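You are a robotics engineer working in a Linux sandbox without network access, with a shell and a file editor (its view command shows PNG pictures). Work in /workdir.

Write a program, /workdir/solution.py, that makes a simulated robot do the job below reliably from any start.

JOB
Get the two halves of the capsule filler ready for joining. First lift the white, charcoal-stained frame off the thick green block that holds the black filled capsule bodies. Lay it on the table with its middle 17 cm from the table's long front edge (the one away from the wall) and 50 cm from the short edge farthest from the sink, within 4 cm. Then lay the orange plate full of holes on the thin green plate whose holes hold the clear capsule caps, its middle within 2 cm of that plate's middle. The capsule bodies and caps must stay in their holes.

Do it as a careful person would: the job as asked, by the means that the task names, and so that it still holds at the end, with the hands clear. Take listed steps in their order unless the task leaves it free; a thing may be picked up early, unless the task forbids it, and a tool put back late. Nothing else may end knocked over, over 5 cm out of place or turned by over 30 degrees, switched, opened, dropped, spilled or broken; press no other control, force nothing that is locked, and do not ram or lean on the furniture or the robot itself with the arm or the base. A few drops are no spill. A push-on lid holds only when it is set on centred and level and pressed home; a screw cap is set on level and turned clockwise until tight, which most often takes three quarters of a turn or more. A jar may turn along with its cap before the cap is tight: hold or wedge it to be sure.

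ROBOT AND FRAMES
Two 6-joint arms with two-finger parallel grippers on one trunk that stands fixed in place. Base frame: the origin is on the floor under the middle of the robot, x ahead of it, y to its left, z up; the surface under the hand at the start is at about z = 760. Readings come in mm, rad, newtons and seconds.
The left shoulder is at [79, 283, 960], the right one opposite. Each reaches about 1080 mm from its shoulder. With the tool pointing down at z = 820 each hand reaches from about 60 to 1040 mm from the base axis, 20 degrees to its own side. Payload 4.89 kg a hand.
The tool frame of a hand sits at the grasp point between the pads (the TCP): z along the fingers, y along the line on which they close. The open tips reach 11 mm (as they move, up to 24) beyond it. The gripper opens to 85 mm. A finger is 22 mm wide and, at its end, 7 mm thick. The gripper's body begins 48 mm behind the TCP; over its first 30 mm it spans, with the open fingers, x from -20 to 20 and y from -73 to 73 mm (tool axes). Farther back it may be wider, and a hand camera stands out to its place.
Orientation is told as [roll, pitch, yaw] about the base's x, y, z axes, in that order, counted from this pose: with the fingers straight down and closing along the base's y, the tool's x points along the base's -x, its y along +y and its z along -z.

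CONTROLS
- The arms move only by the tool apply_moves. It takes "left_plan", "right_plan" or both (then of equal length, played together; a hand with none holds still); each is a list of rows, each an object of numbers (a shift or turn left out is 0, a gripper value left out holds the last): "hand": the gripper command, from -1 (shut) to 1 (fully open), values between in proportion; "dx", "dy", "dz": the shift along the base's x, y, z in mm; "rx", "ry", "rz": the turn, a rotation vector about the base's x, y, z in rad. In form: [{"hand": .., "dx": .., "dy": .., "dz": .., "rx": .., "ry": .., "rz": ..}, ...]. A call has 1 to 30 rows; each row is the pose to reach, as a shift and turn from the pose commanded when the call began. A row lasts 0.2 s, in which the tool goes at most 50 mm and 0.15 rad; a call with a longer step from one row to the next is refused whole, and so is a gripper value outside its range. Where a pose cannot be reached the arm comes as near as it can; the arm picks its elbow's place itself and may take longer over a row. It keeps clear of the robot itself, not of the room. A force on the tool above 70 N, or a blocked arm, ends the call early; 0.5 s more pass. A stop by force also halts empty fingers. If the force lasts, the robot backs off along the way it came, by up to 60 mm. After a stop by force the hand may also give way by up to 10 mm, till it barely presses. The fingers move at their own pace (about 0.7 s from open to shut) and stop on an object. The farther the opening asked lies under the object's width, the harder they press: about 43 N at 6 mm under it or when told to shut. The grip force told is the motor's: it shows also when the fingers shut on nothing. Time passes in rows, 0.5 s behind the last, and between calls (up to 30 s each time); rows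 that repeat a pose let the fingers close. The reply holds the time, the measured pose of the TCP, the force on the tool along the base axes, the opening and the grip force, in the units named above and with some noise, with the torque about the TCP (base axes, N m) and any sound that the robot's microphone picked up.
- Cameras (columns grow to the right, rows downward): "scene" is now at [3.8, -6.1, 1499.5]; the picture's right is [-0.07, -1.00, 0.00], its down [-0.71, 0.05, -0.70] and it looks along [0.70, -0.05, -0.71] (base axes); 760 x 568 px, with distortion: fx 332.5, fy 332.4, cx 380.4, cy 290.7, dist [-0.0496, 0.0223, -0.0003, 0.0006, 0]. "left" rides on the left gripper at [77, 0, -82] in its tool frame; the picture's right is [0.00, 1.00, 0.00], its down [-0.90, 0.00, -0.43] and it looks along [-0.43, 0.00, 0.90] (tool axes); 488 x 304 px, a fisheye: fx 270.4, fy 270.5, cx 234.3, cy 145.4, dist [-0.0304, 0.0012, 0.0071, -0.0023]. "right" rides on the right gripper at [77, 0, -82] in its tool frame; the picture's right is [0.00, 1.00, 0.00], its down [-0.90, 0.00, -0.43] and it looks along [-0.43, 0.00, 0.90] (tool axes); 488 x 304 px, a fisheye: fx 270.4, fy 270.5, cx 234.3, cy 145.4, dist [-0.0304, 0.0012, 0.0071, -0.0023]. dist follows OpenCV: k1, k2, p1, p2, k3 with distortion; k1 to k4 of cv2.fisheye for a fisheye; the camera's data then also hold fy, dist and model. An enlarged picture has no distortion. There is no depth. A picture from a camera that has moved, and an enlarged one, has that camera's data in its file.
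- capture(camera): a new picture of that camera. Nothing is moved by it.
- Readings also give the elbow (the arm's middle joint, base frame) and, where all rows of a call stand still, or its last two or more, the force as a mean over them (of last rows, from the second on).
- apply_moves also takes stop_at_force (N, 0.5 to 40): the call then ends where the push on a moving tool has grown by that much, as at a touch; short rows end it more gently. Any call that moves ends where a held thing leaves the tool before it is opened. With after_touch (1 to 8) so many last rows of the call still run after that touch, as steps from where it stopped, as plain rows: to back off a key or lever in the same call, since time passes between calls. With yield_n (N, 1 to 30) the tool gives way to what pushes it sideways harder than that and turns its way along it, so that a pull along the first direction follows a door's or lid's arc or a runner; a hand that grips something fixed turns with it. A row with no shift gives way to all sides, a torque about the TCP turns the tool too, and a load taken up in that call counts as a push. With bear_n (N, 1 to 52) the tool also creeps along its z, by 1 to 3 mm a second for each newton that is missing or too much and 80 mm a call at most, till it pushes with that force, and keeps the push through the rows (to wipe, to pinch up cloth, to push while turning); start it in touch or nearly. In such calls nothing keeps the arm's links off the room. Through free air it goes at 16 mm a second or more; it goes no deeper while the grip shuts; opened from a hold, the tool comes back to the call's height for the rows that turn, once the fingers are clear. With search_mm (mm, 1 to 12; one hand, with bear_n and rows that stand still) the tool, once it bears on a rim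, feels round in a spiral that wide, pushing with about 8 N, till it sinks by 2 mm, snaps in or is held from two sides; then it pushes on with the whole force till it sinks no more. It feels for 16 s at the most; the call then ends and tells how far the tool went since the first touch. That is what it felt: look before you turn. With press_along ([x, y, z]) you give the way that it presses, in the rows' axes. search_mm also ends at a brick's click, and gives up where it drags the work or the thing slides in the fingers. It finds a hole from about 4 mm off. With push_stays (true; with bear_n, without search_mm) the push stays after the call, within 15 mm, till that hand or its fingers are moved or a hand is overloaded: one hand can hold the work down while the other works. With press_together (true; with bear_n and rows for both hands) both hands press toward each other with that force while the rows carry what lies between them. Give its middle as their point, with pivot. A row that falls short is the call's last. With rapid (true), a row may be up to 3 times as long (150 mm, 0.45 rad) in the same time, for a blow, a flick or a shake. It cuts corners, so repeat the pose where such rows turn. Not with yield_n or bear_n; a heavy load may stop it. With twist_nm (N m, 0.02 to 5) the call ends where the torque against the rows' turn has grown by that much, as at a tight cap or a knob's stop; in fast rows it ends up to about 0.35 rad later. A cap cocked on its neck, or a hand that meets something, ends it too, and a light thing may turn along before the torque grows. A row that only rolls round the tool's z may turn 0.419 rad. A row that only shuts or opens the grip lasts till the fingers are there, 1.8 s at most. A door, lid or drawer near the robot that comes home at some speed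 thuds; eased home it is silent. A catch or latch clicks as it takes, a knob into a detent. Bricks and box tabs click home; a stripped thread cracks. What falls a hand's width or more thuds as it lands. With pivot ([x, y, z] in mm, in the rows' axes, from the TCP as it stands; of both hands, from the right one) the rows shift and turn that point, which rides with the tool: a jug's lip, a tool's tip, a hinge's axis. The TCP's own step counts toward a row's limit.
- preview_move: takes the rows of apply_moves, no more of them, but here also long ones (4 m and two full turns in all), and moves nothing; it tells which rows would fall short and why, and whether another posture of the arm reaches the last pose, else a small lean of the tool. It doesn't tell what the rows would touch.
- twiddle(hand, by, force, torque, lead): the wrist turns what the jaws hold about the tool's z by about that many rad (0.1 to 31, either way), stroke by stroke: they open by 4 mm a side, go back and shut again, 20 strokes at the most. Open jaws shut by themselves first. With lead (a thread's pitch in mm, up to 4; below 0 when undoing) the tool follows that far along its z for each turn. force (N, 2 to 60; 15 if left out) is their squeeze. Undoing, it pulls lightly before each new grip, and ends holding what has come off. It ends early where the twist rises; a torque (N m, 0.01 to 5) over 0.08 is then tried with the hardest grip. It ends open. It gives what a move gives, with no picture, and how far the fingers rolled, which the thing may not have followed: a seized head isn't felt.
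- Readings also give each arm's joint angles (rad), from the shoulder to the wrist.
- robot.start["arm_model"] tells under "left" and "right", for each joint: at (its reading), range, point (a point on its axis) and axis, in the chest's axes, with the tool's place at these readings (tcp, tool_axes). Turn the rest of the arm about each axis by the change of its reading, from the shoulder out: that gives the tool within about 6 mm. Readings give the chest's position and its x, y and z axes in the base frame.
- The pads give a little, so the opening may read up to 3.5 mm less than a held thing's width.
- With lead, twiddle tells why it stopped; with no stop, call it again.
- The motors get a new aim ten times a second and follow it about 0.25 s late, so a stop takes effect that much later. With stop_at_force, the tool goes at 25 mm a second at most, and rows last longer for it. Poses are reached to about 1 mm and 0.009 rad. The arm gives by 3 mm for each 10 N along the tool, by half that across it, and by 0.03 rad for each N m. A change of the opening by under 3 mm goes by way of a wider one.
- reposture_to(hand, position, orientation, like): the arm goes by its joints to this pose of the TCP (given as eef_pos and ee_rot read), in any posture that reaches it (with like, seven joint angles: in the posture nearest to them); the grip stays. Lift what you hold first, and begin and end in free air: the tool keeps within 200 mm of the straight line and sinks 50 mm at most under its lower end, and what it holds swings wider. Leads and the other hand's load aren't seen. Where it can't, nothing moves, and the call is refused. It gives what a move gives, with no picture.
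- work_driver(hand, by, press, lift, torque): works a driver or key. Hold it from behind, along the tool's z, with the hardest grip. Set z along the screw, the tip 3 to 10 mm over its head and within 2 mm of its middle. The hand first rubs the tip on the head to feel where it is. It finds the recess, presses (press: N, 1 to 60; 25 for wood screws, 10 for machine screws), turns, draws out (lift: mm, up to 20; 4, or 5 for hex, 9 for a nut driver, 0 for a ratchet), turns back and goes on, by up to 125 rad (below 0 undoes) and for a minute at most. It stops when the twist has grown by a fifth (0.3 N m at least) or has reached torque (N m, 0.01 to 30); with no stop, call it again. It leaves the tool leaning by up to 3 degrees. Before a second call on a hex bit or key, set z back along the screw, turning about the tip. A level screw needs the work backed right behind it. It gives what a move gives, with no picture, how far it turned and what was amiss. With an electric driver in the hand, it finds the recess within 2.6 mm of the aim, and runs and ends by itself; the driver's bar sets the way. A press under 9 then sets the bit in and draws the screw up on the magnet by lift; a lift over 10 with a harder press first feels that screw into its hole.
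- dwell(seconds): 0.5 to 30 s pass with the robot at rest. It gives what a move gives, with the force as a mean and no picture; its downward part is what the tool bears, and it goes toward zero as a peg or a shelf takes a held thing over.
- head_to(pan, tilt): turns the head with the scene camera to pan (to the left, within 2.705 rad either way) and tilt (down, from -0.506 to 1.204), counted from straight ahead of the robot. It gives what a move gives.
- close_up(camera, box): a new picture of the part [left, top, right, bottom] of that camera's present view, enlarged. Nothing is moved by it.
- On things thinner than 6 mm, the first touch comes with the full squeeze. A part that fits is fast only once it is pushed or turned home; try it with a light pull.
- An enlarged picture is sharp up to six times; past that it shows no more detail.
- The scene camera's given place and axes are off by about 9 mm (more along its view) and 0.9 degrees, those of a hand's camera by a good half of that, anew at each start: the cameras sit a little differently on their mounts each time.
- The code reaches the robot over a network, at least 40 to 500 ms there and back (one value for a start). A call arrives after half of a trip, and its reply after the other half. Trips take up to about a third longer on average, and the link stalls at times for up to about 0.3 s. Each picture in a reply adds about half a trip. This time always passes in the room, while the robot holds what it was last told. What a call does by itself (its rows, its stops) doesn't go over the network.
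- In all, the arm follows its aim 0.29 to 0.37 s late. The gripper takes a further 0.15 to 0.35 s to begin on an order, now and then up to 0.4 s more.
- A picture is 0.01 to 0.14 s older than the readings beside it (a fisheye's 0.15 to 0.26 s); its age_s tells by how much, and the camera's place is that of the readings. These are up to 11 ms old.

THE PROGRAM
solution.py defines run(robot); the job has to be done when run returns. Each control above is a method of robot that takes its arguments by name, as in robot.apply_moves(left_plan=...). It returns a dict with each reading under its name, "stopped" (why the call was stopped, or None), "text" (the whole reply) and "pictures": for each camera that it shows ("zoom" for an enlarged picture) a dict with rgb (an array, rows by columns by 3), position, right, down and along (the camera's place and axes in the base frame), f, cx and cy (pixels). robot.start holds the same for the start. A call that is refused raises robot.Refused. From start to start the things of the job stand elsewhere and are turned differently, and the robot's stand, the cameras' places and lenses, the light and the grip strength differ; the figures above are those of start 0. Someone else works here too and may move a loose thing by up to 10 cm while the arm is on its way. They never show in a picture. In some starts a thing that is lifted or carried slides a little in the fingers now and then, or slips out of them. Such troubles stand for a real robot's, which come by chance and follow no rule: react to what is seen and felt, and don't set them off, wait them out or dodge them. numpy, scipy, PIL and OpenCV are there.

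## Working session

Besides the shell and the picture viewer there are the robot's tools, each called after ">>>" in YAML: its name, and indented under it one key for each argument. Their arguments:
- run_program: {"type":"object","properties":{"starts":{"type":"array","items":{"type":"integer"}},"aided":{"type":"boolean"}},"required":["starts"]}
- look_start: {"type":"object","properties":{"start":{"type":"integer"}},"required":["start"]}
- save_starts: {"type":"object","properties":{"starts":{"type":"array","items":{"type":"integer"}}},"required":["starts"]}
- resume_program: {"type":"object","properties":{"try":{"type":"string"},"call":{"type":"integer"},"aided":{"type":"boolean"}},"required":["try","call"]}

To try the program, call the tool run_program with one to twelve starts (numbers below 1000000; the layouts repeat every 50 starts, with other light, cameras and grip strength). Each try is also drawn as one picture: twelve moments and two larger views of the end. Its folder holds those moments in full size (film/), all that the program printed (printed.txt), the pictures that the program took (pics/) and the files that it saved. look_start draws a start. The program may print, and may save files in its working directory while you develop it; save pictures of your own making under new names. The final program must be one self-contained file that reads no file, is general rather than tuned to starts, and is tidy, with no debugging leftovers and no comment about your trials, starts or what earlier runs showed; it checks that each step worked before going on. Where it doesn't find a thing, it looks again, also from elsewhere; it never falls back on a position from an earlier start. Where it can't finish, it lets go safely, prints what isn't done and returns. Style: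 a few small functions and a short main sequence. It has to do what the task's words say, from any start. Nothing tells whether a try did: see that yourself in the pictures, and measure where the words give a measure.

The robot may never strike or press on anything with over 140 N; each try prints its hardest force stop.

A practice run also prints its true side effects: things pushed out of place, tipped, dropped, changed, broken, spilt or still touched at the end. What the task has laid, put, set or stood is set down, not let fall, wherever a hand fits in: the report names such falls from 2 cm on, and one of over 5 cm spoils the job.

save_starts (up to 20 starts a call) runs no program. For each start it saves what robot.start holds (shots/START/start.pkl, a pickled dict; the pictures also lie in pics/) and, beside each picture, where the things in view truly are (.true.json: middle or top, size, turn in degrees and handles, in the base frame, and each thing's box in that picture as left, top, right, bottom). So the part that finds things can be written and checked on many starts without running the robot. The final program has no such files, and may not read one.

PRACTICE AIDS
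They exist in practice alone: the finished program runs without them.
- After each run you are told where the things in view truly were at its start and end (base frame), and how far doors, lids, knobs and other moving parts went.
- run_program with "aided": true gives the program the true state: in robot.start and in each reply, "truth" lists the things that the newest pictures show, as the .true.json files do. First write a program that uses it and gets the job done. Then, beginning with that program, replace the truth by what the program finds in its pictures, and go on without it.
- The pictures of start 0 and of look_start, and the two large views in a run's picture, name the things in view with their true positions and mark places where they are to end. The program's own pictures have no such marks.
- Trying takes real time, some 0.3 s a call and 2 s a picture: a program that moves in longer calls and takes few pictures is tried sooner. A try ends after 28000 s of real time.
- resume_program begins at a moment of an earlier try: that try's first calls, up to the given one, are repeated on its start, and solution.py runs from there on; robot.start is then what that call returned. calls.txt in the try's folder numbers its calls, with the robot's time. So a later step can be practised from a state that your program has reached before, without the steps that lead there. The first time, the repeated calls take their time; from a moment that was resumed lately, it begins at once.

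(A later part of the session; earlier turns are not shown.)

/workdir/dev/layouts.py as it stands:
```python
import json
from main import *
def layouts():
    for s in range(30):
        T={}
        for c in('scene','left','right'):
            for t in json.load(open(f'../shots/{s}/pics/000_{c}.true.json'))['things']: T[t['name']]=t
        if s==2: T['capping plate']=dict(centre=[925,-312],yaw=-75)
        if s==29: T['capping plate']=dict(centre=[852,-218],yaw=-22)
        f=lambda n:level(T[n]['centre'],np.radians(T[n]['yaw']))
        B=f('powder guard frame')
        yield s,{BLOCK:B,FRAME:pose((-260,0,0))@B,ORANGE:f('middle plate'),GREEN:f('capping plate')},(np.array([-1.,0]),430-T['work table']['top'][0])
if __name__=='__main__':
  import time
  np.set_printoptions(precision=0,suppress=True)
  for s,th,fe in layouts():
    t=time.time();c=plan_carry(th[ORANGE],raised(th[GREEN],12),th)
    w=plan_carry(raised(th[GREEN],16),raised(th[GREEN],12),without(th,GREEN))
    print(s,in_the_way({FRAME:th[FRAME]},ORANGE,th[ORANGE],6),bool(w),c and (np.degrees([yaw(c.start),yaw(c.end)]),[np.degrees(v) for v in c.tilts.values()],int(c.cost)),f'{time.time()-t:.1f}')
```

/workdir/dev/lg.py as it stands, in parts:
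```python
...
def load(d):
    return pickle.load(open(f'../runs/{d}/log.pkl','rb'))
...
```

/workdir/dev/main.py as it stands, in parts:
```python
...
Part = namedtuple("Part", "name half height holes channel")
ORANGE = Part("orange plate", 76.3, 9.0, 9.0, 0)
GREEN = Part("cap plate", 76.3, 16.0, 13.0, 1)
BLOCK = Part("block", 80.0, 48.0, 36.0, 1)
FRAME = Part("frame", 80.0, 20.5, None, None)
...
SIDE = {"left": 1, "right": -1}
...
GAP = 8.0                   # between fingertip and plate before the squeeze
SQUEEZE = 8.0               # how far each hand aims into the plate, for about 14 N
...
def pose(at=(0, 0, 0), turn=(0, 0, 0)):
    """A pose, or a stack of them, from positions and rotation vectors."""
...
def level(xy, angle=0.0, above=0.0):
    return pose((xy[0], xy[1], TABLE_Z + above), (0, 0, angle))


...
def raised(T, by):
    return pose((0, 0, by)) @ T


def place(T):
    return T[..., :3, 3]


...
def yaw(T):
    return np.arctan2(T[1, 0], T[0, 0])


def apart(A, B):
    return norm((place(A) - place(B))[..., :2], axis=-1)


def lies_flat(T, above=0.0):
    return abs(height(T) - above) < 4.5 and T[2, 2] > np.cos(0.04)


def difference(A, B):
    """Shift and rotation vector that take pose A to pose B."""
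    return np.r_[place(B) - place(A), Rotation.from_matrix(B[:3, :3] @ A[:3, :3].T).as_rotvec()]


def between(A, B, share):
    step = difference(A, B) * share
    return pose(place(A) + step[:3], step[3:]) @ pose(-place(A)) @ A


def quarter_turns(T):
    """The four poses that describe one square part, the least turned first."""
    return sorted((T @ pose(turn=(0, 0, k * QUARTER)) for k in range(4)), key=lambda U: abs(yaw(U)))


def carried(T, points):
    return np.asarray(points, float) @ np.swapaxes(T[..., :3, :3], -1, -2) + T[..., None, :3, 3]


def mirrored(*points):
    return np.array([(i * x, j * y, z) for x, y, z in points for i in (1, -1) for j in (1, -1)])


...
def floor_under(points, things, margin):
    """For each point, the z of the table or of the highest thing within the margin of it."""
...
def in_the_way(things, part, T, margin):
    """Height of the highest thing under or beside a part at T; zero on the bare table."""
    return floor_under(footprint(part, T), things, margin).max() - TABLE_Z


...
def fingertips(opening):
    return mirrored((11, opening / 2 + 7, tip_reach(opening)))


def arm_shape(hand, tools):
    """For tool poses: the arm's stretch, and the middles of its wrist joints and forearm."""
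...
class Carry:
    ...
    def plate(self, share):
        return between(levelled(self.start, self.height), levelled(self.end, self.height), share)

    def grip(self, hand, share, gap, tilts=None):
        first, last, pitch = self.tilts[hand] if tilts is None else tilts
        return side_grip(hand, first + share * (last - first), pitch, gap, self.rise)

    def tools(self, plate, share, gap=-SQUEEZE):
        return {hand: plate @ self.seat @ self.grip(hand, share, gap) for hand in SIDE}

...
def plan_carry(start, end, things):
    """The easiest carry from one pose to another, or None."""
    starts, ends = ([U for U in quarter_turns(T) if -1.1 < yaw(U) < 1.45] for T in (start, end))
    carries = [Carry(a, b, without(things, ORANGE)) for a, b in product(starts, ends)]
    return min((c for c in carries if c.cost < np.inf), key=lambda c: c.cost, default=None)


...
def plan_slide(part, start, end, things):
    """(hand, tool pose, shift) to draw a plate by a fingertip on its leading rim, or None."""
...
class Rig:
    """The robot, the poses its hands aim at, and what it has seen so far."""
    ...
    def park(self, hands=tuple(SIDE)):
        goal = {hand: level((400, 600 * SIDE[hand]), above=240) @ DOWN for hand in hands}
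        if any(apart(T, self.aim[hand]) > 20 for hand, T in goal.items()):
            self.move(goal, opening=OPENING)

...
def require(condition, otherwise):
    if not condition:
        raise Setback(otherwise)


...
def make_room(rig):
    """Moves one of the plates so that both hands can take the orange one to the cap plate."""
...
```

```bash
cd /workdir; for s in 2603 2655 2757 2411 2863; do echo == $s; sed -n '/FAULT/,$p' runs/013_start$s/dbg.txt | grep -v 'park\|descend\|holes block\|None\|h2[0-3].*true.*772\|let_go\|release' | cut -c1-165 | head -24; done
```

```text
== 2603
SETBACK FAULT dropped
17 holes orange plate [102] (718.0,-156.0,h0.0,y0.0,t0.0) -> (704.8,-155.0,h16.2,y5.8,t9.7)  true [708.0, -153.0, 778.0] 6.0 10
20 holes cap plate [45] (702.0,-272.0,h0.0,y0.0,t0.0) -> (709.6,-228.8,h-0.4,y11.9,t0.1)  true [710.0, -227.0, 772.0] 12.0 
plan (704.8,-155.0,h16.2,y5.8,t9.7) (709.6,-228.8,h12.0,y11.9,t0.0) {'left': array([22., 22.,  0.]), 'right': array([22., 22.,  0.])} 3 0.0s
  #63 77.7 squeeze_orange l[696.4, -76.1, 854.3] F[0.1, 0.0, -0.8] w40.0 r[712.9, -222.8, 882.7] F[-0.6, -0.7, -0.6] w40.7
21 holes orange plate [96, 98] (704.8,-155.0,h16.2,y5.8,t9.7) -> (708.1,-155.1,h12.7,y5.9,t9.6)  true [708.0, -153.0, 778.0] 6.0 10
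  #70 90.0 squeeze_orange l[702.0, -86.9, 794.2] F[-2.6, 14.2, -3.1] w42.3 r[714.1, -211.3, 815.9] F[2.3, -15.6, 2.9] w42.7
  #71 94.3 squeeze_orange l[702.3, -92.0, 818.3] F[-1.9, 14.1, -0.9] w42.3 r[715.0, -218.4, 818.3] F[2.1, -14.9, -0.5] w42.7
22 holes orange plate [94, 91] (708.1,-155.1,h26.2,y5.9,t0.0) -> (709.3,-156.1,h25.7,y5.6,t0.3)  true [709.0, -155.0, 791.0] 6.0 0
  #74 98.2 move_orange l[694.8, -165.7, 818.5] F[-2.9, 13.2, -0.1] w42.1 r[722.0, -289.8, 818.9] F[3.5, -14.7, -0.7] w42.7
23 holes orange plate [95, 93] (709.6,-228.8,h26.2,y11.9,t0.0) -> (709.1,-228.4,h26.1,y12.0,t0.1)  true [709.0, -228.0, 791.0] 12.0 0
  #77 100.8 carry_orange l[695.5, -166.0, 814.1] F[-3.5, 13.7, -1.1] w42.2 r[721.4, -290.5, 814.9] F[4.5, -13.7, -0.3] w42.7
24 holes orange plate [95, 92] (709.6,-228.8,h22.0,y11.9,t0.0) -> (709.2,-228.9,h21.5,y11.6,t0.2)  true [709.0, -228.0, 787.0] 12.0 0
25 covered (709.6,-228.8,h0.0,y11.9,t0.0) -> (709.6,-228.8,h0.0,y11.9,t0.0) 1.2s  true [710.0, -227.0, 772.0] 12.0 
  #80 104.3 carry_orange l[695.3, -166.2, 812.4] F[-3.5, 14.2, -1.0] w42.2 r[722.5, -290.2, 813.1] F[3.8, -14.0, -1.0] w42.7
26 holes orange plate [94, 93] (709.6,-228.8,h20.0,y11.9,t0.0) -> (709.5,-228.9,h20.2,y12.0,t0.2)  true [710.0, -228.0, 785.0] 12.0 0
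27 covered (709.6,-228.8,h0.0,y11.9,t0.0) -> (709.6,-228.8,h0.0,y11.9,t0.0) 1.3s  true [710.0, -227.0, 772.0] 12.0 
  #83 110.3 carry_orange l[696.9, -166.4, 804.1] F[-4.3, 15.9, 0.6] w42.2 r[722.8, -290.3, 804.5] F[4.6, -16.6, 0.1] w43.0
  #85 114.7 carry_orange l[694.9, -157.1, 864.8] F[-0.1, 0.2, -0.8] w40.1 r[723.6, -297.5, 863.4] F[-0.2, -0.2, -0.3] w40.6
28 holes orange plate [104] (722.0,-232.0,h0.0,y0.0,t0.0) -> (707.1,-229.0,h14.4,y12.0,t0.3)  true [710.0, -228.0, 776.0] 12.0 0
31 covered (707.1,-229.0,h0.0,y12.0,t0.0) -> (707.1,-229.0,h0.0,y7.0,t0.0) 0.3s  true [710.0, -227.0, 772.0] 12.0 
== 2655
SETBACK FAULT dropped
18 holes orange plate [103] (710.0,-232.0,h0.0,y0.0,t0.0) -> (702.8,-227.4,h10.5,y-2.4,t6.7)  true [705.0, -227.0, 773.0] 88.0 7
21 holes cap plate [80] (682.0,-380.0,h0.0,y0.0,t0.0) -> (703.2,-344.9,h0.1,y-5.2,t0.2)  true [704.0, -345.0, 772.0] 85.0 
plan (702.8,-227.4,h10.5,y-2.4,t6.7) (703.2,-344.9,h12.0,y-5.2,t0.0) {'left': array([22., 30.,  0.]), 'right': array([22., 22.,  0.])} 7 0.0s
  #68 98.9 squeeze_orange l[706.6, -151.2, 853.2] F[-0.8, -0.3, -0.3] w40.3 r[698.9, -298.0, 871.1] F[-0.4, -0.2, 0.7] w39.6
22 holes orange plate [94, 99] (702.8,-227.4,h10.5,y-2.4,t6.7) -> (704.4,-228.0,h8.9,y-2.4,t6.7)  true [705.0, -227.0, 773.0] 88.0 7
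  #75 112.2 squeeze_orange l[708.0, -160.3, 793.5] F[0.9, 13.5, -2.3] w43.2 r[702.9, -286.2, 808.8] F[-1.1, -13.4, 0.6] w42.6
  #76 116.0 squeeze_orange l[707.6, -164.8, 816.8] F[0.9, 14.3, -0.6] w43.2 r[702.6, -291.0, 819.3] F[-0.5, -14.6, -0.6] w42.6
23 holes orange plate [90, 91] (704.4,-228.0,h26.0,y-2.4,t0.0) -> (705.0,-227.8,h25.8,y-2.3,t0.6)  true [706.0, -228.0, 790.0] 88.0 1
  #79 120.1 move_orange l[708.4, -220.8, 819.3] F[0.4, 14.2, -0.1] w43.2 r[699.6, -348.9, 819.3] F[-0.3, -14.6, -1.7] w42.6
24 holes orange plate [93, 91] (703.8,-286.5,h26.0,y-3.8,t0.0) -> (703.9,-285.3,h26.4,y-4.0,t0.1)  true [704.0, -285.0, 791.0] 86.0 0
  #82 124.3 move_orange l[708.8, -278.9, 819.4] F[1.1, 13.4, -0.6] w43.2 r[697.1, -408.5, 818.8] F[-1.8, -14.1, -0.2] w42.6
25 holes orange plate [92, 93] (703.2,-344.9,h26.0,y-5.2,t0.0) -> (702.9,-345.2,h25.9,y-5.2,t0.0)  true [704.0, -345.0, 790.0] 85.0 0
  #85 127.4 carry_orange l[708.6, -279.3, 815.6] F[0.6, 14.4, -0.5] w43.2 r[697.4, -408.9, 814.0] F[-1.7, -14.8, -1.1] w42.6
26 holes orange plate [92, 94] (703.2,-344.9,h22.0,y-5.2,t0.0) -> (702.7,-345.6,h21.6,y-5.1,t0.3)  true [703.0, -345.0, 786.0] 85.0 1
27 covered (703.2,-344.9,h0.0,y-5.2,t0.0) -> (703.2,-344.9,h0.0,y-5.2,t0.0) 1.1s  true [704.0, -345.0, 772.0] 85.0 
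  #88 131.3 carry_orange l[709.6, -277.6, 814.6] F[1.3, 13.7, -1.2] w43.2 r[698.4, -408.0, 813.3] F[-1.2, -13.7, -0.4] w42.6
28 holes orange plate [94, 94] (703.2,-344.9,h20.0,y-5.2,t0.0) -> (703.9,-344.6,h20.7,y-5.1,t0.1)  true [704.0, -344.0, 785.0] 85.0 0
29 covered (703.2,-344.9,h0.0,y-5.2,t0.0) -> (703.2,-344.9,h0.0,y-5.2,t0.0) 1.3s  true [704.0, -345.0, 772.0] 85.0 
  #91 137.6 carry_orange l[709.4, -278.0, 805.4] F[0.9, 3.9, 0.0] w41.3 r[697.2, -409.8, 805.3] F[0.4, -3.9, -0.5] w40.3
     > stopped in row 14 (right hand): the force on the tool changed by as much as was asked; the commanded pose now lies on the row's line, as far along as the tool
  #93 142.2 carry_orange l[710.5, -264.4, 866.1] F[-0.3, -0.3, -0.6] w40.3 r[695.2, -422.9, 863.8] F[-0.7, 0.5, -0.3] w39.6
30 holes orange plate [104] (714.0,-348.0,h0.0,y0.0,t0.0) -> (701.3,-344.8,h14.0,y-5.3,t0.2)  true [704.0, -346.0, 776.0] 85.0 0
33 covered (701.3,-344.8,h0.0,y-5.3,t0.0) -> (701.3,-344.8,h0.0,y-5.3,t0.0) 0.4s  true [704.0, -345.0, 772.0] 85.0 
== 2757
SETBACK FAULT dropped
25 holes orange plate [104] (854.0,-176.0,h0.0,y0.0,t0.0) -> (837.0,-174.4,h16.7,y8.1,t0.3)  true [839.0, -174.0, 780.0] 8.0 0
28 covered (837.0,-174.4,h0.0,y8.1,t0.0) -> (837.8,-222.8,h0.0,y18.1,t0.0) 0.3s  true [842.0, -218.0, 772.0] 19.0 
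plan (837.0,-174.4,h16.7,y8.1,t0.3) (837.8,-222.8,h12.0,y18.1,t0.0) {'left': array([22., 22.,  0.]), 'right': array([22., 22.,  0.])} 5 0.0s
  #83 100.0 squeeze_orange l[827.2, -101.1, 867.9] F[0.2, -0.4, 0.5] w40.0 r[847.4, -247.8, 871.9] F[-0.6, -0.4, 0.5] w39.7
29 holes orange plate [97, 98] (837.0,-174.4,h16.7,y8.1,t0.3) -> (838.2,-174.5,h15.8,y8.1,t0.3)  true [839.0, -174.0, 780.0] 8.0 0
  #90 111.6 squeeze_orange l[831.1, -110.9, 808.1] F[-1.1, 12.5, 0.7] w42.0 r[847.9, -237.4, 808.7] F[1.1, -12.7, 1.0] w42.0
  #91 113.6 squeeze_orange l[830.9, -111.6, 818.2] F[-1.1, 13.9, 0.0] w42.7 r[848.0, -237.8, 819.5] F[1.5, -12.7, -0.9] w42.0
30 holes orange plate [94, 91] (838.2,-174.5,h26.7,y8.1,t0.0) -> (839.3,-175.2,h26.1,y8.4,t0.4)  true [840.0, -175.0, 790.0] 8.0 0
  #94 117.2 move_orange l[818.8, -162.1, 818.9] F[-3.5, 13.5, -1.0] w42.7 r[855.8, -283.9, 821.2] F[4.5, -13.9, -0.7] w42.0
31 holes orange plate [93, 92] (837.8,-222.8,h26.7,y18.1,t0.0) -> (837.0,-223.2,h27.5,y17.6,t0.6)  true [837.0, -223.0, 792.0] 18.0 1
  #97 119.6 carry_orange l[819.5, -162.5, 814.0] F[-4.3, 13.1, -0.3] w42.7 r[857.9, -283.7, 814.4] F[4.0, -13.1, 0.4] w42.0
32 holes orange plate [93, 91] (837.8,-222.8,h22.0,y18.1,t0.0) -> (838.5,-223.1,h21.6,y18.1,t0.2)  true [839.0, -223.0, 786.0] 18.0 0
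33 covered (837.8,-222.8,h0.0,y18.1,t0.0) -> (836.0,-217.0,h0.0,y18.1,t0.0) 1.2s  true [842.0, -218.0, 772.0] 19.0 
  #100 122.9 carry_orange l[818.9, -162.7, 812.2] F[-4.8, 12.9, -0.4] w42.7 r[857.1, -283.8, 814.0] F[4.6, -12.5, -1.5] w42.0
34 holes orange plate [93, 92] (837.8,-222.8,h20.0,y18.1,t0.0) -> (837.7,-223.0,h20.1,y18.0,t0.2)  true [838.0, -223.0, 784.0] 18.0 0
35 covered (837.8,-222.8,h0.0,y18.1,t0.0) -> (836.0,-217.0,h0.0,y18.1,t0.0) 1.2s  true [842.0, -218.0, 772.0] 19.0 
  #103 127.7 carry_orange l[818.9, -161.2, 807.7] F[0.0, 2.8, 0.4] w40.5 r[858.3, -284.2, 808.9] F[0.0, -2.2, -0.6] w40.3
     > stopped in row 11 (right hand): the force on the tool changed by as much as was asked; the commanded pose now lies on the row's line, as far along as the tool
  #105 131.9 carry_orange l[815.0, -149.3, 867.6] F[0.6, -0.7, -0.4] w40.1 r[862.8, -296.5, 868.4] F[-0.2, 0.2, -0.2] w39.4
36 holes orange plate [104] (854.0,-224.0,h0.0,y0.0,t0.0) -> (837.0,-222.2,h16.9,y18.5,t0.0)  true [839.0, -222.0, 780.0] 18.0 0
39 covered (837.0,-222.2,h0.0,y18.5,t0.0) -> (842.6,-220.3,h0.0,y18.5,t0.0) 0.3s  true [842.0, -218.0, 772.0] 19.0 
== 2411
SETBACK FAULT dropped
19 holes orange plate [104] (758.0,-76.0,h0.0,y0.0,t0.0) -> (749.1,-77.3,h11.4,y-26.8,t6.6)  true [751.0, -77.0, 775.0] 63.0 6
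22 holes cap plate [73] (814.0,-204.0,h0.0,y0.0,t0.0) -> (801.6,-176.1,h0.3,y-27.3,t0.1)  true [803.0, -176.0, 772.0] 63.0 
plan (749.1,-77.3,h11.4,y63.0,t6.6) (801.6,-176.1,h12.0,y62.7,t0.0) {'left': array([22., 22.,  0.]), 'right': array([15., 15.,  0.])} 21 0.0s
  #73 90.2 squeeze_orange l[682.2, -39.5, 857.2] F[0.1, -0.5, -0.2] w40.6 r[809.1, -105.9, 869.8] F[0.1, 0.0, -0.1] w39.6
23 holes orange plate [95, 96] (749.1,-77.3,h11.4,y63.0,t6.6) -> (750.7,-77.8,h10.7,y63.0,t6.7)  true [751.0, -77.0, 775.0] 63.0 6
  #80 101.7 squeeze_orange l[691.8, -47.1, 795.3] F[-12.2, 6.0, -0.7] w42.9 r[801.3, -102.5, 809.1] F[12.1, -6.5, 0.8] w42.2
  #81 105.3 squeeze_orange l[694.0, -49.2, 816.5] F[-11.4, 5.7, -0.7] w42.9 r[803.8, -105.5, 817.4] F[11.9, -6.2, -0.5] w42.2
24 holes orange plate [82, 80] (750.7,-77.8,h26.0,y63.0,t0.0) -> (750.2,-78.1,h25.4,y62.9,t1.8)  true [750.0, -78.0, 789.0] 63.0 2
  #84 108.3 move_orange l[720.8, -98.4, 819.4] F[-13.5, 7.1, -1.5] w43.0 r[830.3, -155.1, 816.6] F[11.6, -6.8, -1.3] w42.2
25 holes orange plate [89, 92] (776.2,-126.9,h26.0,y62.8,t0.0) -> (775.7,-127.5,h26.2,y62.9,t0.2)  true [776.0, -127.0, 790.0] 63.0 0
  #87 111.4 move_orange l[747.2, -147.7, 819.2] F[-14.3, 7.7, -1.4] w43.6 r[856.9, -203.2, 818.0] F[14.7, -7.0, -0.7] w43.0
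26 holes orange plate [90, 92] (801.6,-176.1,h26.0,y62.7,t0.0) -> (802.5,-176.3,h26.9,y63.1,t0.5)  true [803.0, -176.0, 791.0] 63.0 0
  #90 113.6 carry_orange l[746.9, -146.9, 814.7] F[-15.3, 7.4, -0.6] w43.6 r[855.8, -203.6, 811.7] F[13.9, -7.0, -0.5] w43.0
27 holes orange plate [90, 92] (801.6,-176.1,h22.0,y62.7,t0.0) -> (801.5,-175.8,h21.6,y62.5,t0.2)  true [802.0, -176.0, 786.0] 63.0 0
28 covered (801.6,-176.1,h0.0,y-27.3,t0.0) -> (801.6,-176.1,h0.0,y-27.3,t0.0) 1.4s  true [803.0, -176.0, 772.0] 63.0 
  #93 117.0 carry_orange l[746.9, -147.0, 813.0] F[-14.6, 7.9, -0.6] w43.6 r[855.7, -203.2, 810.2] F[14.5, -7.6, -1.1] w43.0
29 holes orange plate [90, 92] (801.6,-176.1,h20.0,y62.7,t0.0) -> (801.5,-175.6,h19.9,y62.6,t0.2)  true [802.0, -176.0, 784.0] 63.0 0
30 covered (801.6,-176.1,h0.0,y-27.3,t0.0) -> (801.6,-176.1,h0.0,y-27.3,t0.0) 1.2s  true [803.0, -176.0, 772.0] 63.0 
  #96 122.4 carry_orange l[745.9, -146.0, 804.7] F[-3.6, 2.4, 2.5] w40.9 r[856.7, -204.0, 803.1] F[3.1, -1.8, -0.3] w40.6
     > stopped in row 14 (right hand): the force on the tool changed by as much as was asked; the commanded pose now lies on the row's line, as far along as the tool
  #98 126.6 carry_orange l[734.9, -139.9, 864.6] F[0.5, 0.2, 0.2] w40.8 r[869.1, -211.3, 863.0] F[0.2, -0.5, -0.5] w40.1
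31 holes orange plate [104] (814.0,-176.0,h0.0,y0.0,t0.0) -> (800.4,-176.4,h13.6,y-27.7,t0.2)  true [803.0, -177.0, 776.0] 62.0 0
34 covered (800.4,-176.4,h0.0,y-27.7,t0.0) -> (795.1,-173.6,h0.0,y-27.7,t0.0) 0.3s  true [802.0, -176.0, 772.0] 63.0 
== 2863
SETBACK FAULT dropped
20 holes orange plate [104] (714.0,-332.0,h0.0,y0.0,t0.0) -> (699.6,-325.7,h16.6,y0.9,t0.2)  true [700.0, -325.0, 780.0] 1.0 0
22 holes cap plate [79] (946.0,260.0,h0.0,y0.0,t0.0) -> (914.9,251.3,h19.6,y-0.2,t0.0)  true [682.0, -350.0, 772.0] 86.0 
23 covered (699.6,-325.7,h0.0,y0.9,t0.0) -> (682.1,-355.9,h0.0,y-9.1,t0.0) 0.3s  true [682.0, -350.0, 772.0] 86.0 
plan (699.6,-325.7,h16.6,y0.9,t0.2) (682.1,-355.9,h12.0,y-9.1,t0.0) {'left': array([22., 30.,  0.]), 'right': array([22., 22.,  0.])} 9 0.0s
  #72 101.3 squeeze_orange l[695.8, -255.1, 867.8] F[0.5, -0.2, -0.7] w40.4 r[702.0, -398.7, 868.2] F[-0.5, 0.0, 0.3] w40.0
24 holes orange plate [97, 96] (699.6,-325.7,h16.6,y0.9,t0.2) -> (700.1,-324.9,h15.6,y0.8,t0.2)  true [700.0, -325.0, 780.0] 1.0 0
  #79 113.9 squeeze_orange l[700.6, -261.4, 807.9] F[-1.7, 14.2, 0.6] w42.5 r[702.3, -388.5, 808.8] F[1.2, -15.5, 1.3] w42.0
  #80 116.0 squeeze_orange l[701.1, -260.8, 818.4] F[-0.7, 13.9, -1.0] w42.5 r[702.1, -388.0, 819.5] F[2.5, -15.2, -0.2] w42.0
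25 holes orange plate [90, 94] (700.1,-324.9,h26.6,y0.8,t0.0) -> (701.4,-324.5,h26.1,y0.3,t0.4)  true [701.0, -324.0, 791.0] 0.0 1
  #83 119.7 move_orange l[691.1, -288.9, 821.1] F[1.4, 13.2, -1.4] w42.1 r[672.1, -419.0, 820.3] F[-1.1, -12.7, -0.1] w42.0
26 holes orange plate [93, 97] (682.1,-355.9,h26.6,y-9.1,t0.0) -> (681.2,-355.8,h27.3,y-8.6,t0.3)  true [681.0, -355.0, 791.0] 81.0 0
  #86 122.6 carry_orange l[693.4, -289.6, 815.5] F[1.5, 13.3, -1.2] w42.3 r[672.6, -419.5, 814.6] F[-1.1, -13.4, -1.0] w42.0
27 holes orange plate [93, 96] (682.1,-355.9,h22.0,y-9.1,t0.0) -> (682.2,-356.4,h21.5,y-9.4,t0.3)  true [682.0, -356.0, 786.0] 80.0 0
28 covered (682.1,-355.9,h0.0,y-9.1,t0.0) -> (683.1,-350.0,h0.0,y-4.1,t0.0) 1.3s  true [682.0, -350.0, 772.0] 86.0 
  #89 126.6 carry_orange l[692.4, -289.0, 813.8] F[0.8, 13.9, -0.9] w42.3 r[672.3, -418.6, 812.5] F[-1.6, -14.7, -1.9] w42.0
29 holes orange plate [93, 97] (682.1,-355.9,h20.0,y-9.1,t0.0) -> (681.8,-355.5,h19.7,y-9.0,t0.1)  true [682.0, -355.0, 784.0] 81.0 0
30 covered (682.1,-355.9,h0.0,y-9.1,t0.0) -> (683.1,-350.0,h0.0,y-4.1,t0.0) 1.3s  true [682.0, -350.0, 772.0] 86.0 
  #92 131.9 carry_orange l[694.0, -288.9, 810.0] F[0.9, 1.8, -0.4] w40.8 r[673.7, -420.3, 807.8] F[0.0, -2.9, 0.0] w40.3
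     > stopped in row 10 (right hand): the force on the tool changed by as much as was asked; the commanded pose now lies on the row's line, as far along as the tool
  #94 136.3 carry_orange l[697.9, -275.8, 868.9] F[0.8, 0.0, 0.2] w40.5 r[671.3, -432.2, 867.1] F[0.1, 0.0, -0.1] w40.0
31 holes orange plate [104] (694.0,-364.0,h0.0,y0.0,t0.0) -> (682.7,-357.3,h17.0,y-8.8,t0.3)  true [683.0, -356.0, 780.0] 81.0 0
33 holes cap plate [78] (946.0,260.0,h0.0,y0.0,t0.0) -> (915.1,251.4,h19.4,y-0.2,t0.1)  true [682.0, -350.0, 772.0] 86.0 
34 covered (682.7,-357.3,h0.0,y-8.8,t0.0) -> (677.7,-350.5,h0.0,y-3.8,t0.0) 0.3s  true [682.0, -350.0, 772.0] 86.0 
```

```bash
cd /workdir/dev; python - <<'E'
from layouts import *
np.set_printoptions(precision=0,suppress=True,linewidth=200)
A=[]
for s,th,fe in layouts():
    c=place(th[BLOCK])[:2]-(-20,300)
    A.append([*c,*(place(th[ORANGE])[:2]-c),*(place(th[GREEN])[:2]-c),apart(th[ORANGE],th[GREEN])])
A=np.array(A); print(A.T); print(A.min(0),A.max(0))
import json,glob
T={}
for s in range(30):
    S={}
    for c in('scene','left','right'):
        for t in json.load(open(f'../shots/{s}/pics/000_{c}.true.json'))['things']: S[t['name']]=t
    c=np.array(S['work table']['top'])
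    for n,t in S.items(): T.setdefault(n,set()).add((tuple(np.array(t.get('centre',t.get('top')))-c),tuple(t.get('size',())),t.get('yaw')))
for n,v in T.items():
    if len(v)<4: print(n,[(tuple(map(float,a)),b,c) for a,b,c in v])
E
```

```text
[[ 930.  880.  930.  880.  880.  880.  880.  930.  930.  930.  880.  930.  880.  930.  830.  930.  830.  880.  830.  880.  880.  880.  930.  880.  880.  880.  830.  880.  880.  830.]
 [ -50.  -50.  -50. -100.    0.  -50. -100.  -50.  -50.  -50. -100.    0.    0.  -50.  -50.  -50.  -50.    0.  -50.  -50. -100.    0.  -50. -100.    0. -100.  -50. -100. -100.  -50.]
 [ -37.  -49. -247. -156. -221. -169.  -14. -149.   25. -198. -234. -174. -207.  -50. -254. -205. -210.  -42.  -94. -226. -296. -251. -123.  -50.  -78. -243. -194. -269. -289. -124.]
 [  65.   63.   66.   69.   72.  105.   96.   57.  -55.   97.   50.   48.   32.  -36.   57.  101.   24.   67.   20.  -15.   29.   24.   92.  -50.   31.   90.   62.   99.   62.   97.]
 [-237. -209.   -5. -170. -147. -176.  -70.  -88. -253. -144. -177. -127.    9. -248.  -33.   -2. -255. -194.    3. -158.   23.  -35. -257. -211.  -15. -184.  -20.  -46. -146.   22.]
 [-218. -297. -262. -127. -219. -295. -283. -168.  -52. -263. -301. -176. -124. -300. -158. -248. -250. -168. -245. -294. -266. -273. -148. -253. -200. -208. -198. -196. -267. -168.]
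 [ 347.  394.  408.  196.  300.  400.  383.  233.  278.  364.  356.  229.  266.  330.  308.  404.  278.  280.  282.  287.  434.  367.  275.  259.  239.  304.  313.  370.  359.  303.]]
[ 830. -100. -296.  -55. -257. -301.  196.] [930.   0.  25. 105.  23. -52. 434.]
powder guard frame [((-20.0, 300.0, 42.0), (160.0, 160.0, 20.0), -90.0)]
work table [((0.0, 0.0, 0.0), (1560.0, 860.0), -90.0)]
sprung hole plate [((-20.0, 300.0, 33.0), (), None)]
body plate [((-20.0, 300.0, 24.0), (160.0, 153.0, 48.0), -90.0)]
pin tamper [((85.0, 545.0, 19.0), (134.0, 134.0, 39.0), -114.0)]
kitchen scale [((10.0, -520.0, 9.0), (170.0, 220.0, 18.0), -94.0)]
kitchen scale tare button [((-80.0, -569.0, 19.0), (), None)]
dusting brush [((-30.0, 715.0, 5.0), (205.0, 34.0, 10.0), -10.0)]
powder spreader [((135.0, 105.0, 4.0), (89.0, 60.0, 9.0), -76.0)]
powder bowl [((235.0, 310.0, 21.0), (110.0, 107.0, 42.0), -90.0)]
ramekin [((190.0, -370.0, 23.0), (90.0, 88.0, 46.0), -90.0)]
```

```bash
cd /workdir/dev; ls ../runs/011_start17/pics | head -80 | tr '\n' ' '; ls ../runs/011_start17/film
```

```text
000_left.json 000_left.png 000_right.json 000_right.png 000_scene.json 000_scene.png 003_scene.json 003_scene.png 004_zoom.json 004_zoom.png 006_zoom.json 006_zoom.png 007_left.json 007_left.png 008_zoom.json 008_zoom.png 009_right.json 009_right.png 011_zoom.json 011_zoom.png 013_zoom.json 013_zoom.png 014_left.json 014_left.png 015_zoom.json 015_zoom.png 016_right.json 016_right.png 017_zoom.json 017_zoom.png 020_scene.json 020_scene.png 021_zoom.json 021_zoom.png 023_zoom.json 023_zoom.png 024_right.json 024_right.png 025_zoom.json 025_zoom.png 028_scene.json 028_scene.png 029_zoom.json 029_zoom.png 030_zoom.json 030_zoom.png 031_zoom.json 031_zoom.png 032_scene.json 032_scene.png 033_scene.json 033_scene.png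 034_zoom.json 034_zoom.png 035_zoom.json 035_zoom.png 036_zoom.json 036_zoom.png 037_zoom.json 037_zoom.png 038_zoom.json 038_zoom.png 040_zoom.json 040_zoom.png 041_left.json 041_left.png 046_zoom.json 046_zoom.png 047_left.json 047_left.png 052_zoom.json 052_zoom.png 053_left.json 053_left.png 056_zoom.json 056_zoom.png 057_left.json 057_left.png 064_zoom.json 064_zoom.png 00_0s.png
01_10s.png
02_26s.png
03_27s.png
04_38s.png
05_56s.png
06_73s.png
07_79s.png
08_90s.png
09_102s.png
10_125s.png
11_126s.png
```

```bash
cd /workdir/dev; cat > stress.py <<'E'
import sys,time,collections,main
from main import *
np.set_printoptions(precision=0,suppress=True,linewidth=200)
def clutter(c):
    o={}
    def box(n,xy,size,yw):
        a,b,h=size; s=min(a,b)/2; d=(max(a,b)/2-s); T=level(c+xy,np.radians(yw))
        for k in(-1,1): o[Part(f'{n}{k}',s,h,None,None)]=T@pose((k*d,0,0) if a>b else (0,k*d,0))
    box('scale',(10,-520),(170,220,18),-94); box('spreader',(135,105),(89,60,9),-76); box('ramekin',(190,-370),(80,80,46),0); box('tamper',(85,545),(134,134,39),-114); box('bowl',(235,310),(100,100,42),0); box('tray',(235,-80),(150,150,20),0)
    return o
class R: pass
def sim(seed,verbose=False):
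    g=np.random.default_rng(seed); c=np.array([g.choice([830,880,930]),g.choice([0,-50,-100])],float)
    B=level(c+(-20,300)); th={BLOCK:B,FRAME:pose((-260,0,0))@B}; cl=clutter(c)
    while 1:
        O=level(c+g.uniform((-300,-100),(30,110)),g.uniform(-3.2,3.2)); G=level(c+g.uniform((-280,-305),(30,-50)),g.uniform(-3.2,3.2))
        if not in_the_way({**th,**cl,GREEN:G},ORANGE,O,15) and not in_the_way(cl,GREEN,G,15): break
    if g.random()<0.6:
        for _ in range(20):
            a=g.uniform(0,6.3); d=g.uniform(50,100); U=level(place(O)[:2]+d*np.array([np.cos(a),np.sin(a)]),yaw(O)+g.uniform(-.3,.3))
            if not in_the_way({**th,**cl,GREEN:G},ORANGE,U,4) and U[0,3]>c[0]-430+60: O=U;break
    th[ORANGE]=O; th[GREEN]=G
    r=R(); r.things=th; r.front_edge=(np.array([-1.,0]),430-c[0]); r.caps_home=None; log=[]
    def slide(rig,part,ends):
        st=rig.things[part]; plan=next(filter(None,(plan_slide(part,st,e,rig.things) for e in ends)),None)
        require(plan,'noslide '+part.name); h,tool,sh=plan
        rig.things[part]=pose(sh)@st; log.append(f'{part.name[0]}{norm(sh):.0f}')
        if any(in_the_way(cl,part,pose(sh*s)@st,1) for s in (.3,.6,1)) and lies_flat(st): log.append('HITslide')
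    main.slide=slide
    try:
        for _ in range(4):
            carry=plan_carry(th[ORANGE],raised(th[GREEN],12),th)
            if carry: break
            make_room(r)
        require(carry,'nocarry')
        for h in SIDE:
            for nm,T,s,gap in [('start',carry.start,0,GAP),('end',carry.end,1,GAP-2)]+[('way',carry.plate(s),s,-SQUEEZE) for s in np.linspace(0,1,7)]:
                tool=T@carry.grip(h,s,gap); pts=carried(tool,np.vstack([fingertips(40),mirrored((11,30,0),(11,34,-12),(14,51,-25),(20,68,-70))]))
                for p,U in cl.items():
                    if (pts[:,2]<floor_under(pts,{p:U},0)-.5).any(): log.append(f'HIT{nm}-{p.name[:4]}')
                j=arm_shape(h,tool)[1]
                if (j[:,2]-58<floor_under(j,cl,45)).any(): log.append('HITarm')
        if r.caps_home is not None and apart(th[GREEN],G)>38:
            th[ORANGE]=o=raised(th[GREEN],12)
            slide(r,ORANGE,(level(place(between(o,G,s)),yaw(o),12) for s in (1,.8,.6)))
    except Setback as e: log.append('FAIL '+str(e))
    return sorted(set(log)),(c,place(O)[:2],np.degrees(yaw(quarter_turns(O)[0])).round(),place(G)[:2],np.degrees(yaw(quarter_turns(G)[0])).round())
if __name__=='__main__':
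    C=collections.Counter(); worst=0
    for s in range(int(sys.argv[1]),int(sys.argv[2])):
        t=time.time(); log,info=sim(s); worst=max(worst,time.time()-t)
        C.update(log or ['direct'])
        if any(l[:3] in('HIT','FAI') for l in log): print(s,log,*info,flush=True)
    print(C,worst)
E
(timeout 550 python stress.py 0 250 > s1.txt &  timeout 550 python stress.py 250 500 > s2.txt; wait); cat s1.txt s2.txt
```

```text
Counter({'direct': 213, 'o50': 11, 'c80': 9, 'o80': 9, 'c50': 9, 'o20': 8, 'c20': 4, 'o32': 4, 'c32': 4, 'c120': 2, 'o120': 2}) 4.8423967361450195
Counter({'direct': 221, 'o20': 11, 'o50': 5, 'c50': 4, 'o32': 4, 'c120': 3, 'o120': 3, 'c32': 3, 'c80': 2, 'o80': 2, 'c20': 1}) 5.0432868003845215
```

```bash
cd /workdir/dev; cat > gen.py <<'E'
import stress,main,pickle,numpy as np
from main import *
plans=[]; last={}
_pc=stress.plan_carry
def pc(*a):
    c=_pc(*a); last['c']=c; return c
stress.plan_carry=pc
_ps=stress.plan_slide
def ps(*a):
    p=_ps(*a)
    if p:
        h,t,s=p; plans.append((f'slide{seed}',[{h:raised(t,60)},{h:t},{h:pose(s)@t},{h:raised(pose(s)@t,60)}]))
    return p
stress.plan_slide=ps
for seed in range(1000,1400):
    stress.sim(seed); c=last['c']
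    if c.cost>22 or seed%4==0:
        plans.append((f'carry{seed} {place(c.start)[:2]} {np.degrees(yaw(c.start)):.0f} {place(c.end)[:2]} {np.degrees(yaw(c.end)):.0f} {[np.degrees(v) for v in c.tilts.values()]}',[c.tools(raised(c.start,60),0,GAP),c.tools(c.start,0,GAP)]+[c.tools(c.plate(s),s) for s in np.linspace(0,1,7)]+[c.tools(c.end,1),c.tools(raised(c.end,60),1,GAP)]))
pickle.dump(plans,open('plans.pkl','wb')); print(len(plans))
E
python gen.py; cat > prev.py <<'E'

def run(robot):
    import pickle
    rig = Rig(robot); rig.park(); out = open('dbg.txt', 'w')
    keys = "dx", "dy", "dz", "rx", "ry", "rz"
    for name, rows in pickle.load(open('/workdir/dev/plans.pkl', 'rb')):
        plans = {hand + "_plan": [dict(zip(keys, difference(rig.aim[hand], row[hand]).tolist())) for row in rows] for hand in rows[0]}
        try: t = robot.preview_move(**plans)['text']
        except robot.Refused as e: t = 'REFUSED ' + str(e)
        print(name, '|', t.replace('\n', ' // '), file=out, flush=True)
E
cd ..; cat dev/main.py dev/prev.py > solution.py
```

```text
298
```

>>> run_program:
  starts: [0]
  aided: true

```text
start 0: the program ran to its end; ended at 60 s after 299 calls; force stops 0; side effects: none; picture: runs/014_start0/film.png
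truly, at the start (base frame, mm): powder guard frame middle [910.0, 250.0, 802.0], turned -90.0 degrees; work table top [930.0, -50.0, 760.0], turned -90.0 degrees; middle plate middle [893.0, 15.0, 764.0], turned -132.0 degrees; capping plate face top [693.0, -268.0, 772.0], turned -68.0 degrees; capping plate middle [693.0, -268.0, 766.0], turned -68.0 degrees; sprung hole plate middle [910.0, 250.0, 793.0], slid to -0.0 (shut 0.0, open 14.0)
truly, at the end (base frame, mm): powder guard frame middle [910.0, 250.0, 802.0], turned -90.0 degrees; work table top [930.0, -50.0, 760.0], turned -90.0 degrees; middle plate middle [893.0, 15.0, 764.0], turned -132.0 degrees; capping plate face top [693.0, -268.0, 772.0], turned -68.0 degrees
truly, parts that move: sprung hole plate slides from 0 (shut) to 14 (open) mm: -0 at the start, -0 to -0 on the way, -0 at the end
```

```bash
cd /workdir; cut -d'|' -f2 runs/014_start0/dbg.txt | sed 's/[0-9.]\+/N/g' | cut -c1-200 | sort | uniq -c | sort -rn | head; grep -i 'short\|REFUSED' runs/014_start0/dbg.txt | cut -c1-420 | head -30
```

```text
    298  every row is in reach
```

```bash
cd /workdir/dev; cat > clear.py <<'E'
import pickle,numpy as np
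from main import *
def pts(hand,T):
    st,j=arm_shape(hand,T); sh=np.array((60,420*SIDE[hand],960.)); first=j[3]
    u=(first-sh)/st; a=(425**2-392**2+st**2)/(2*st); up=np.array((0,0,1.))-u*u[2]; up/=norm(up); el=sh+a*u+np.sqrt(max(0,425**2-a*a))*up
    chain=[carried(T,[(0,0,-80)])[0],j[0],j[1],j[3],el,sh]
    P=np.vstack([np.linspace(a,b,12) for a,b in zip(chain,chain[1:])]+[carried(T,[(77,0,-85)]),j[0]+(j[0]-chain[0])*.3])
    return P
R=[]
for name,rows in pickle.load(open('plans.pkl','rb')):
    if len(rows[0])==2:
        R.append((min(norm(pts('left',r['left'])[:,None]-pts('right',r['right']),axis=-1).min() for r in rows),name))
R.sort()
for r in R[:12]: print(int(r[0]),r[1])
print(np.percentile([r[0] for r in R],[10,50,90]))
E
python clear.py
```

```text
155 carry1096 [701.  12.] 4 [ 896. -210.] 56 [array([15., 30.,  0.]), array([15., 15., 30.])]
163 carry1216 [632. -57.] 26 [ 801. -277.] 75 [array([22., 22.,  0.]), array([15., 15.,  0.])]
163 carry1193 [716. -12.] 25 [ 808. -257.] 72 [array([22., 22.,  0.]), array([15., 15.,  0.])]
163 carry1152 [673.   9.] 27 [ 820. -197.] 45 [array([22., 22.,  0.]), array([15., 15.,  0.])]
163 carry1271 [ 847. -149.] 36 [ 769. -371.] 65 [array([22., 38.,  0.]), array([15., 15.,  0.])]
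163 carry1085 [731. -50.] 4 [ 797. -368.] 60 [array([22., 38.,  0.]), array([15., 15.,  0.])]
163 carry1147 [ 519. -217.] -12 [ 834. -132.] 41 [array([22., 22.,  0.]), array([15., 15.,  0.])]
163 carry1251 [787.  31.] -37 [ 850. -226.] 36 [array([22., 22.,  0.]), array([15., 15.,  0.])]
163 carry1040 [712.   6.] 67 [ 614. -193.] 31 [array([22., 22.,  0.]), array([15., 15.,  0.])]
163 carry1076 [650. -54.] 17 [ 823. -175.] 50 [array([22., 22.,  0.]), array([15., 15.,  0.])]
163 carry1204 [682. -22.] 65 [ 855. -337.] 32 [array([22., 45.,  0.]), array([15., 15.,  0.])]
163 carry1012 [674. 108.] -17 [ 877. -252.] 27 [array([22., 38.,  0.]), array([15., 15.,  0.])]
[163.75609257 176.4131692  181.422211  ]
```

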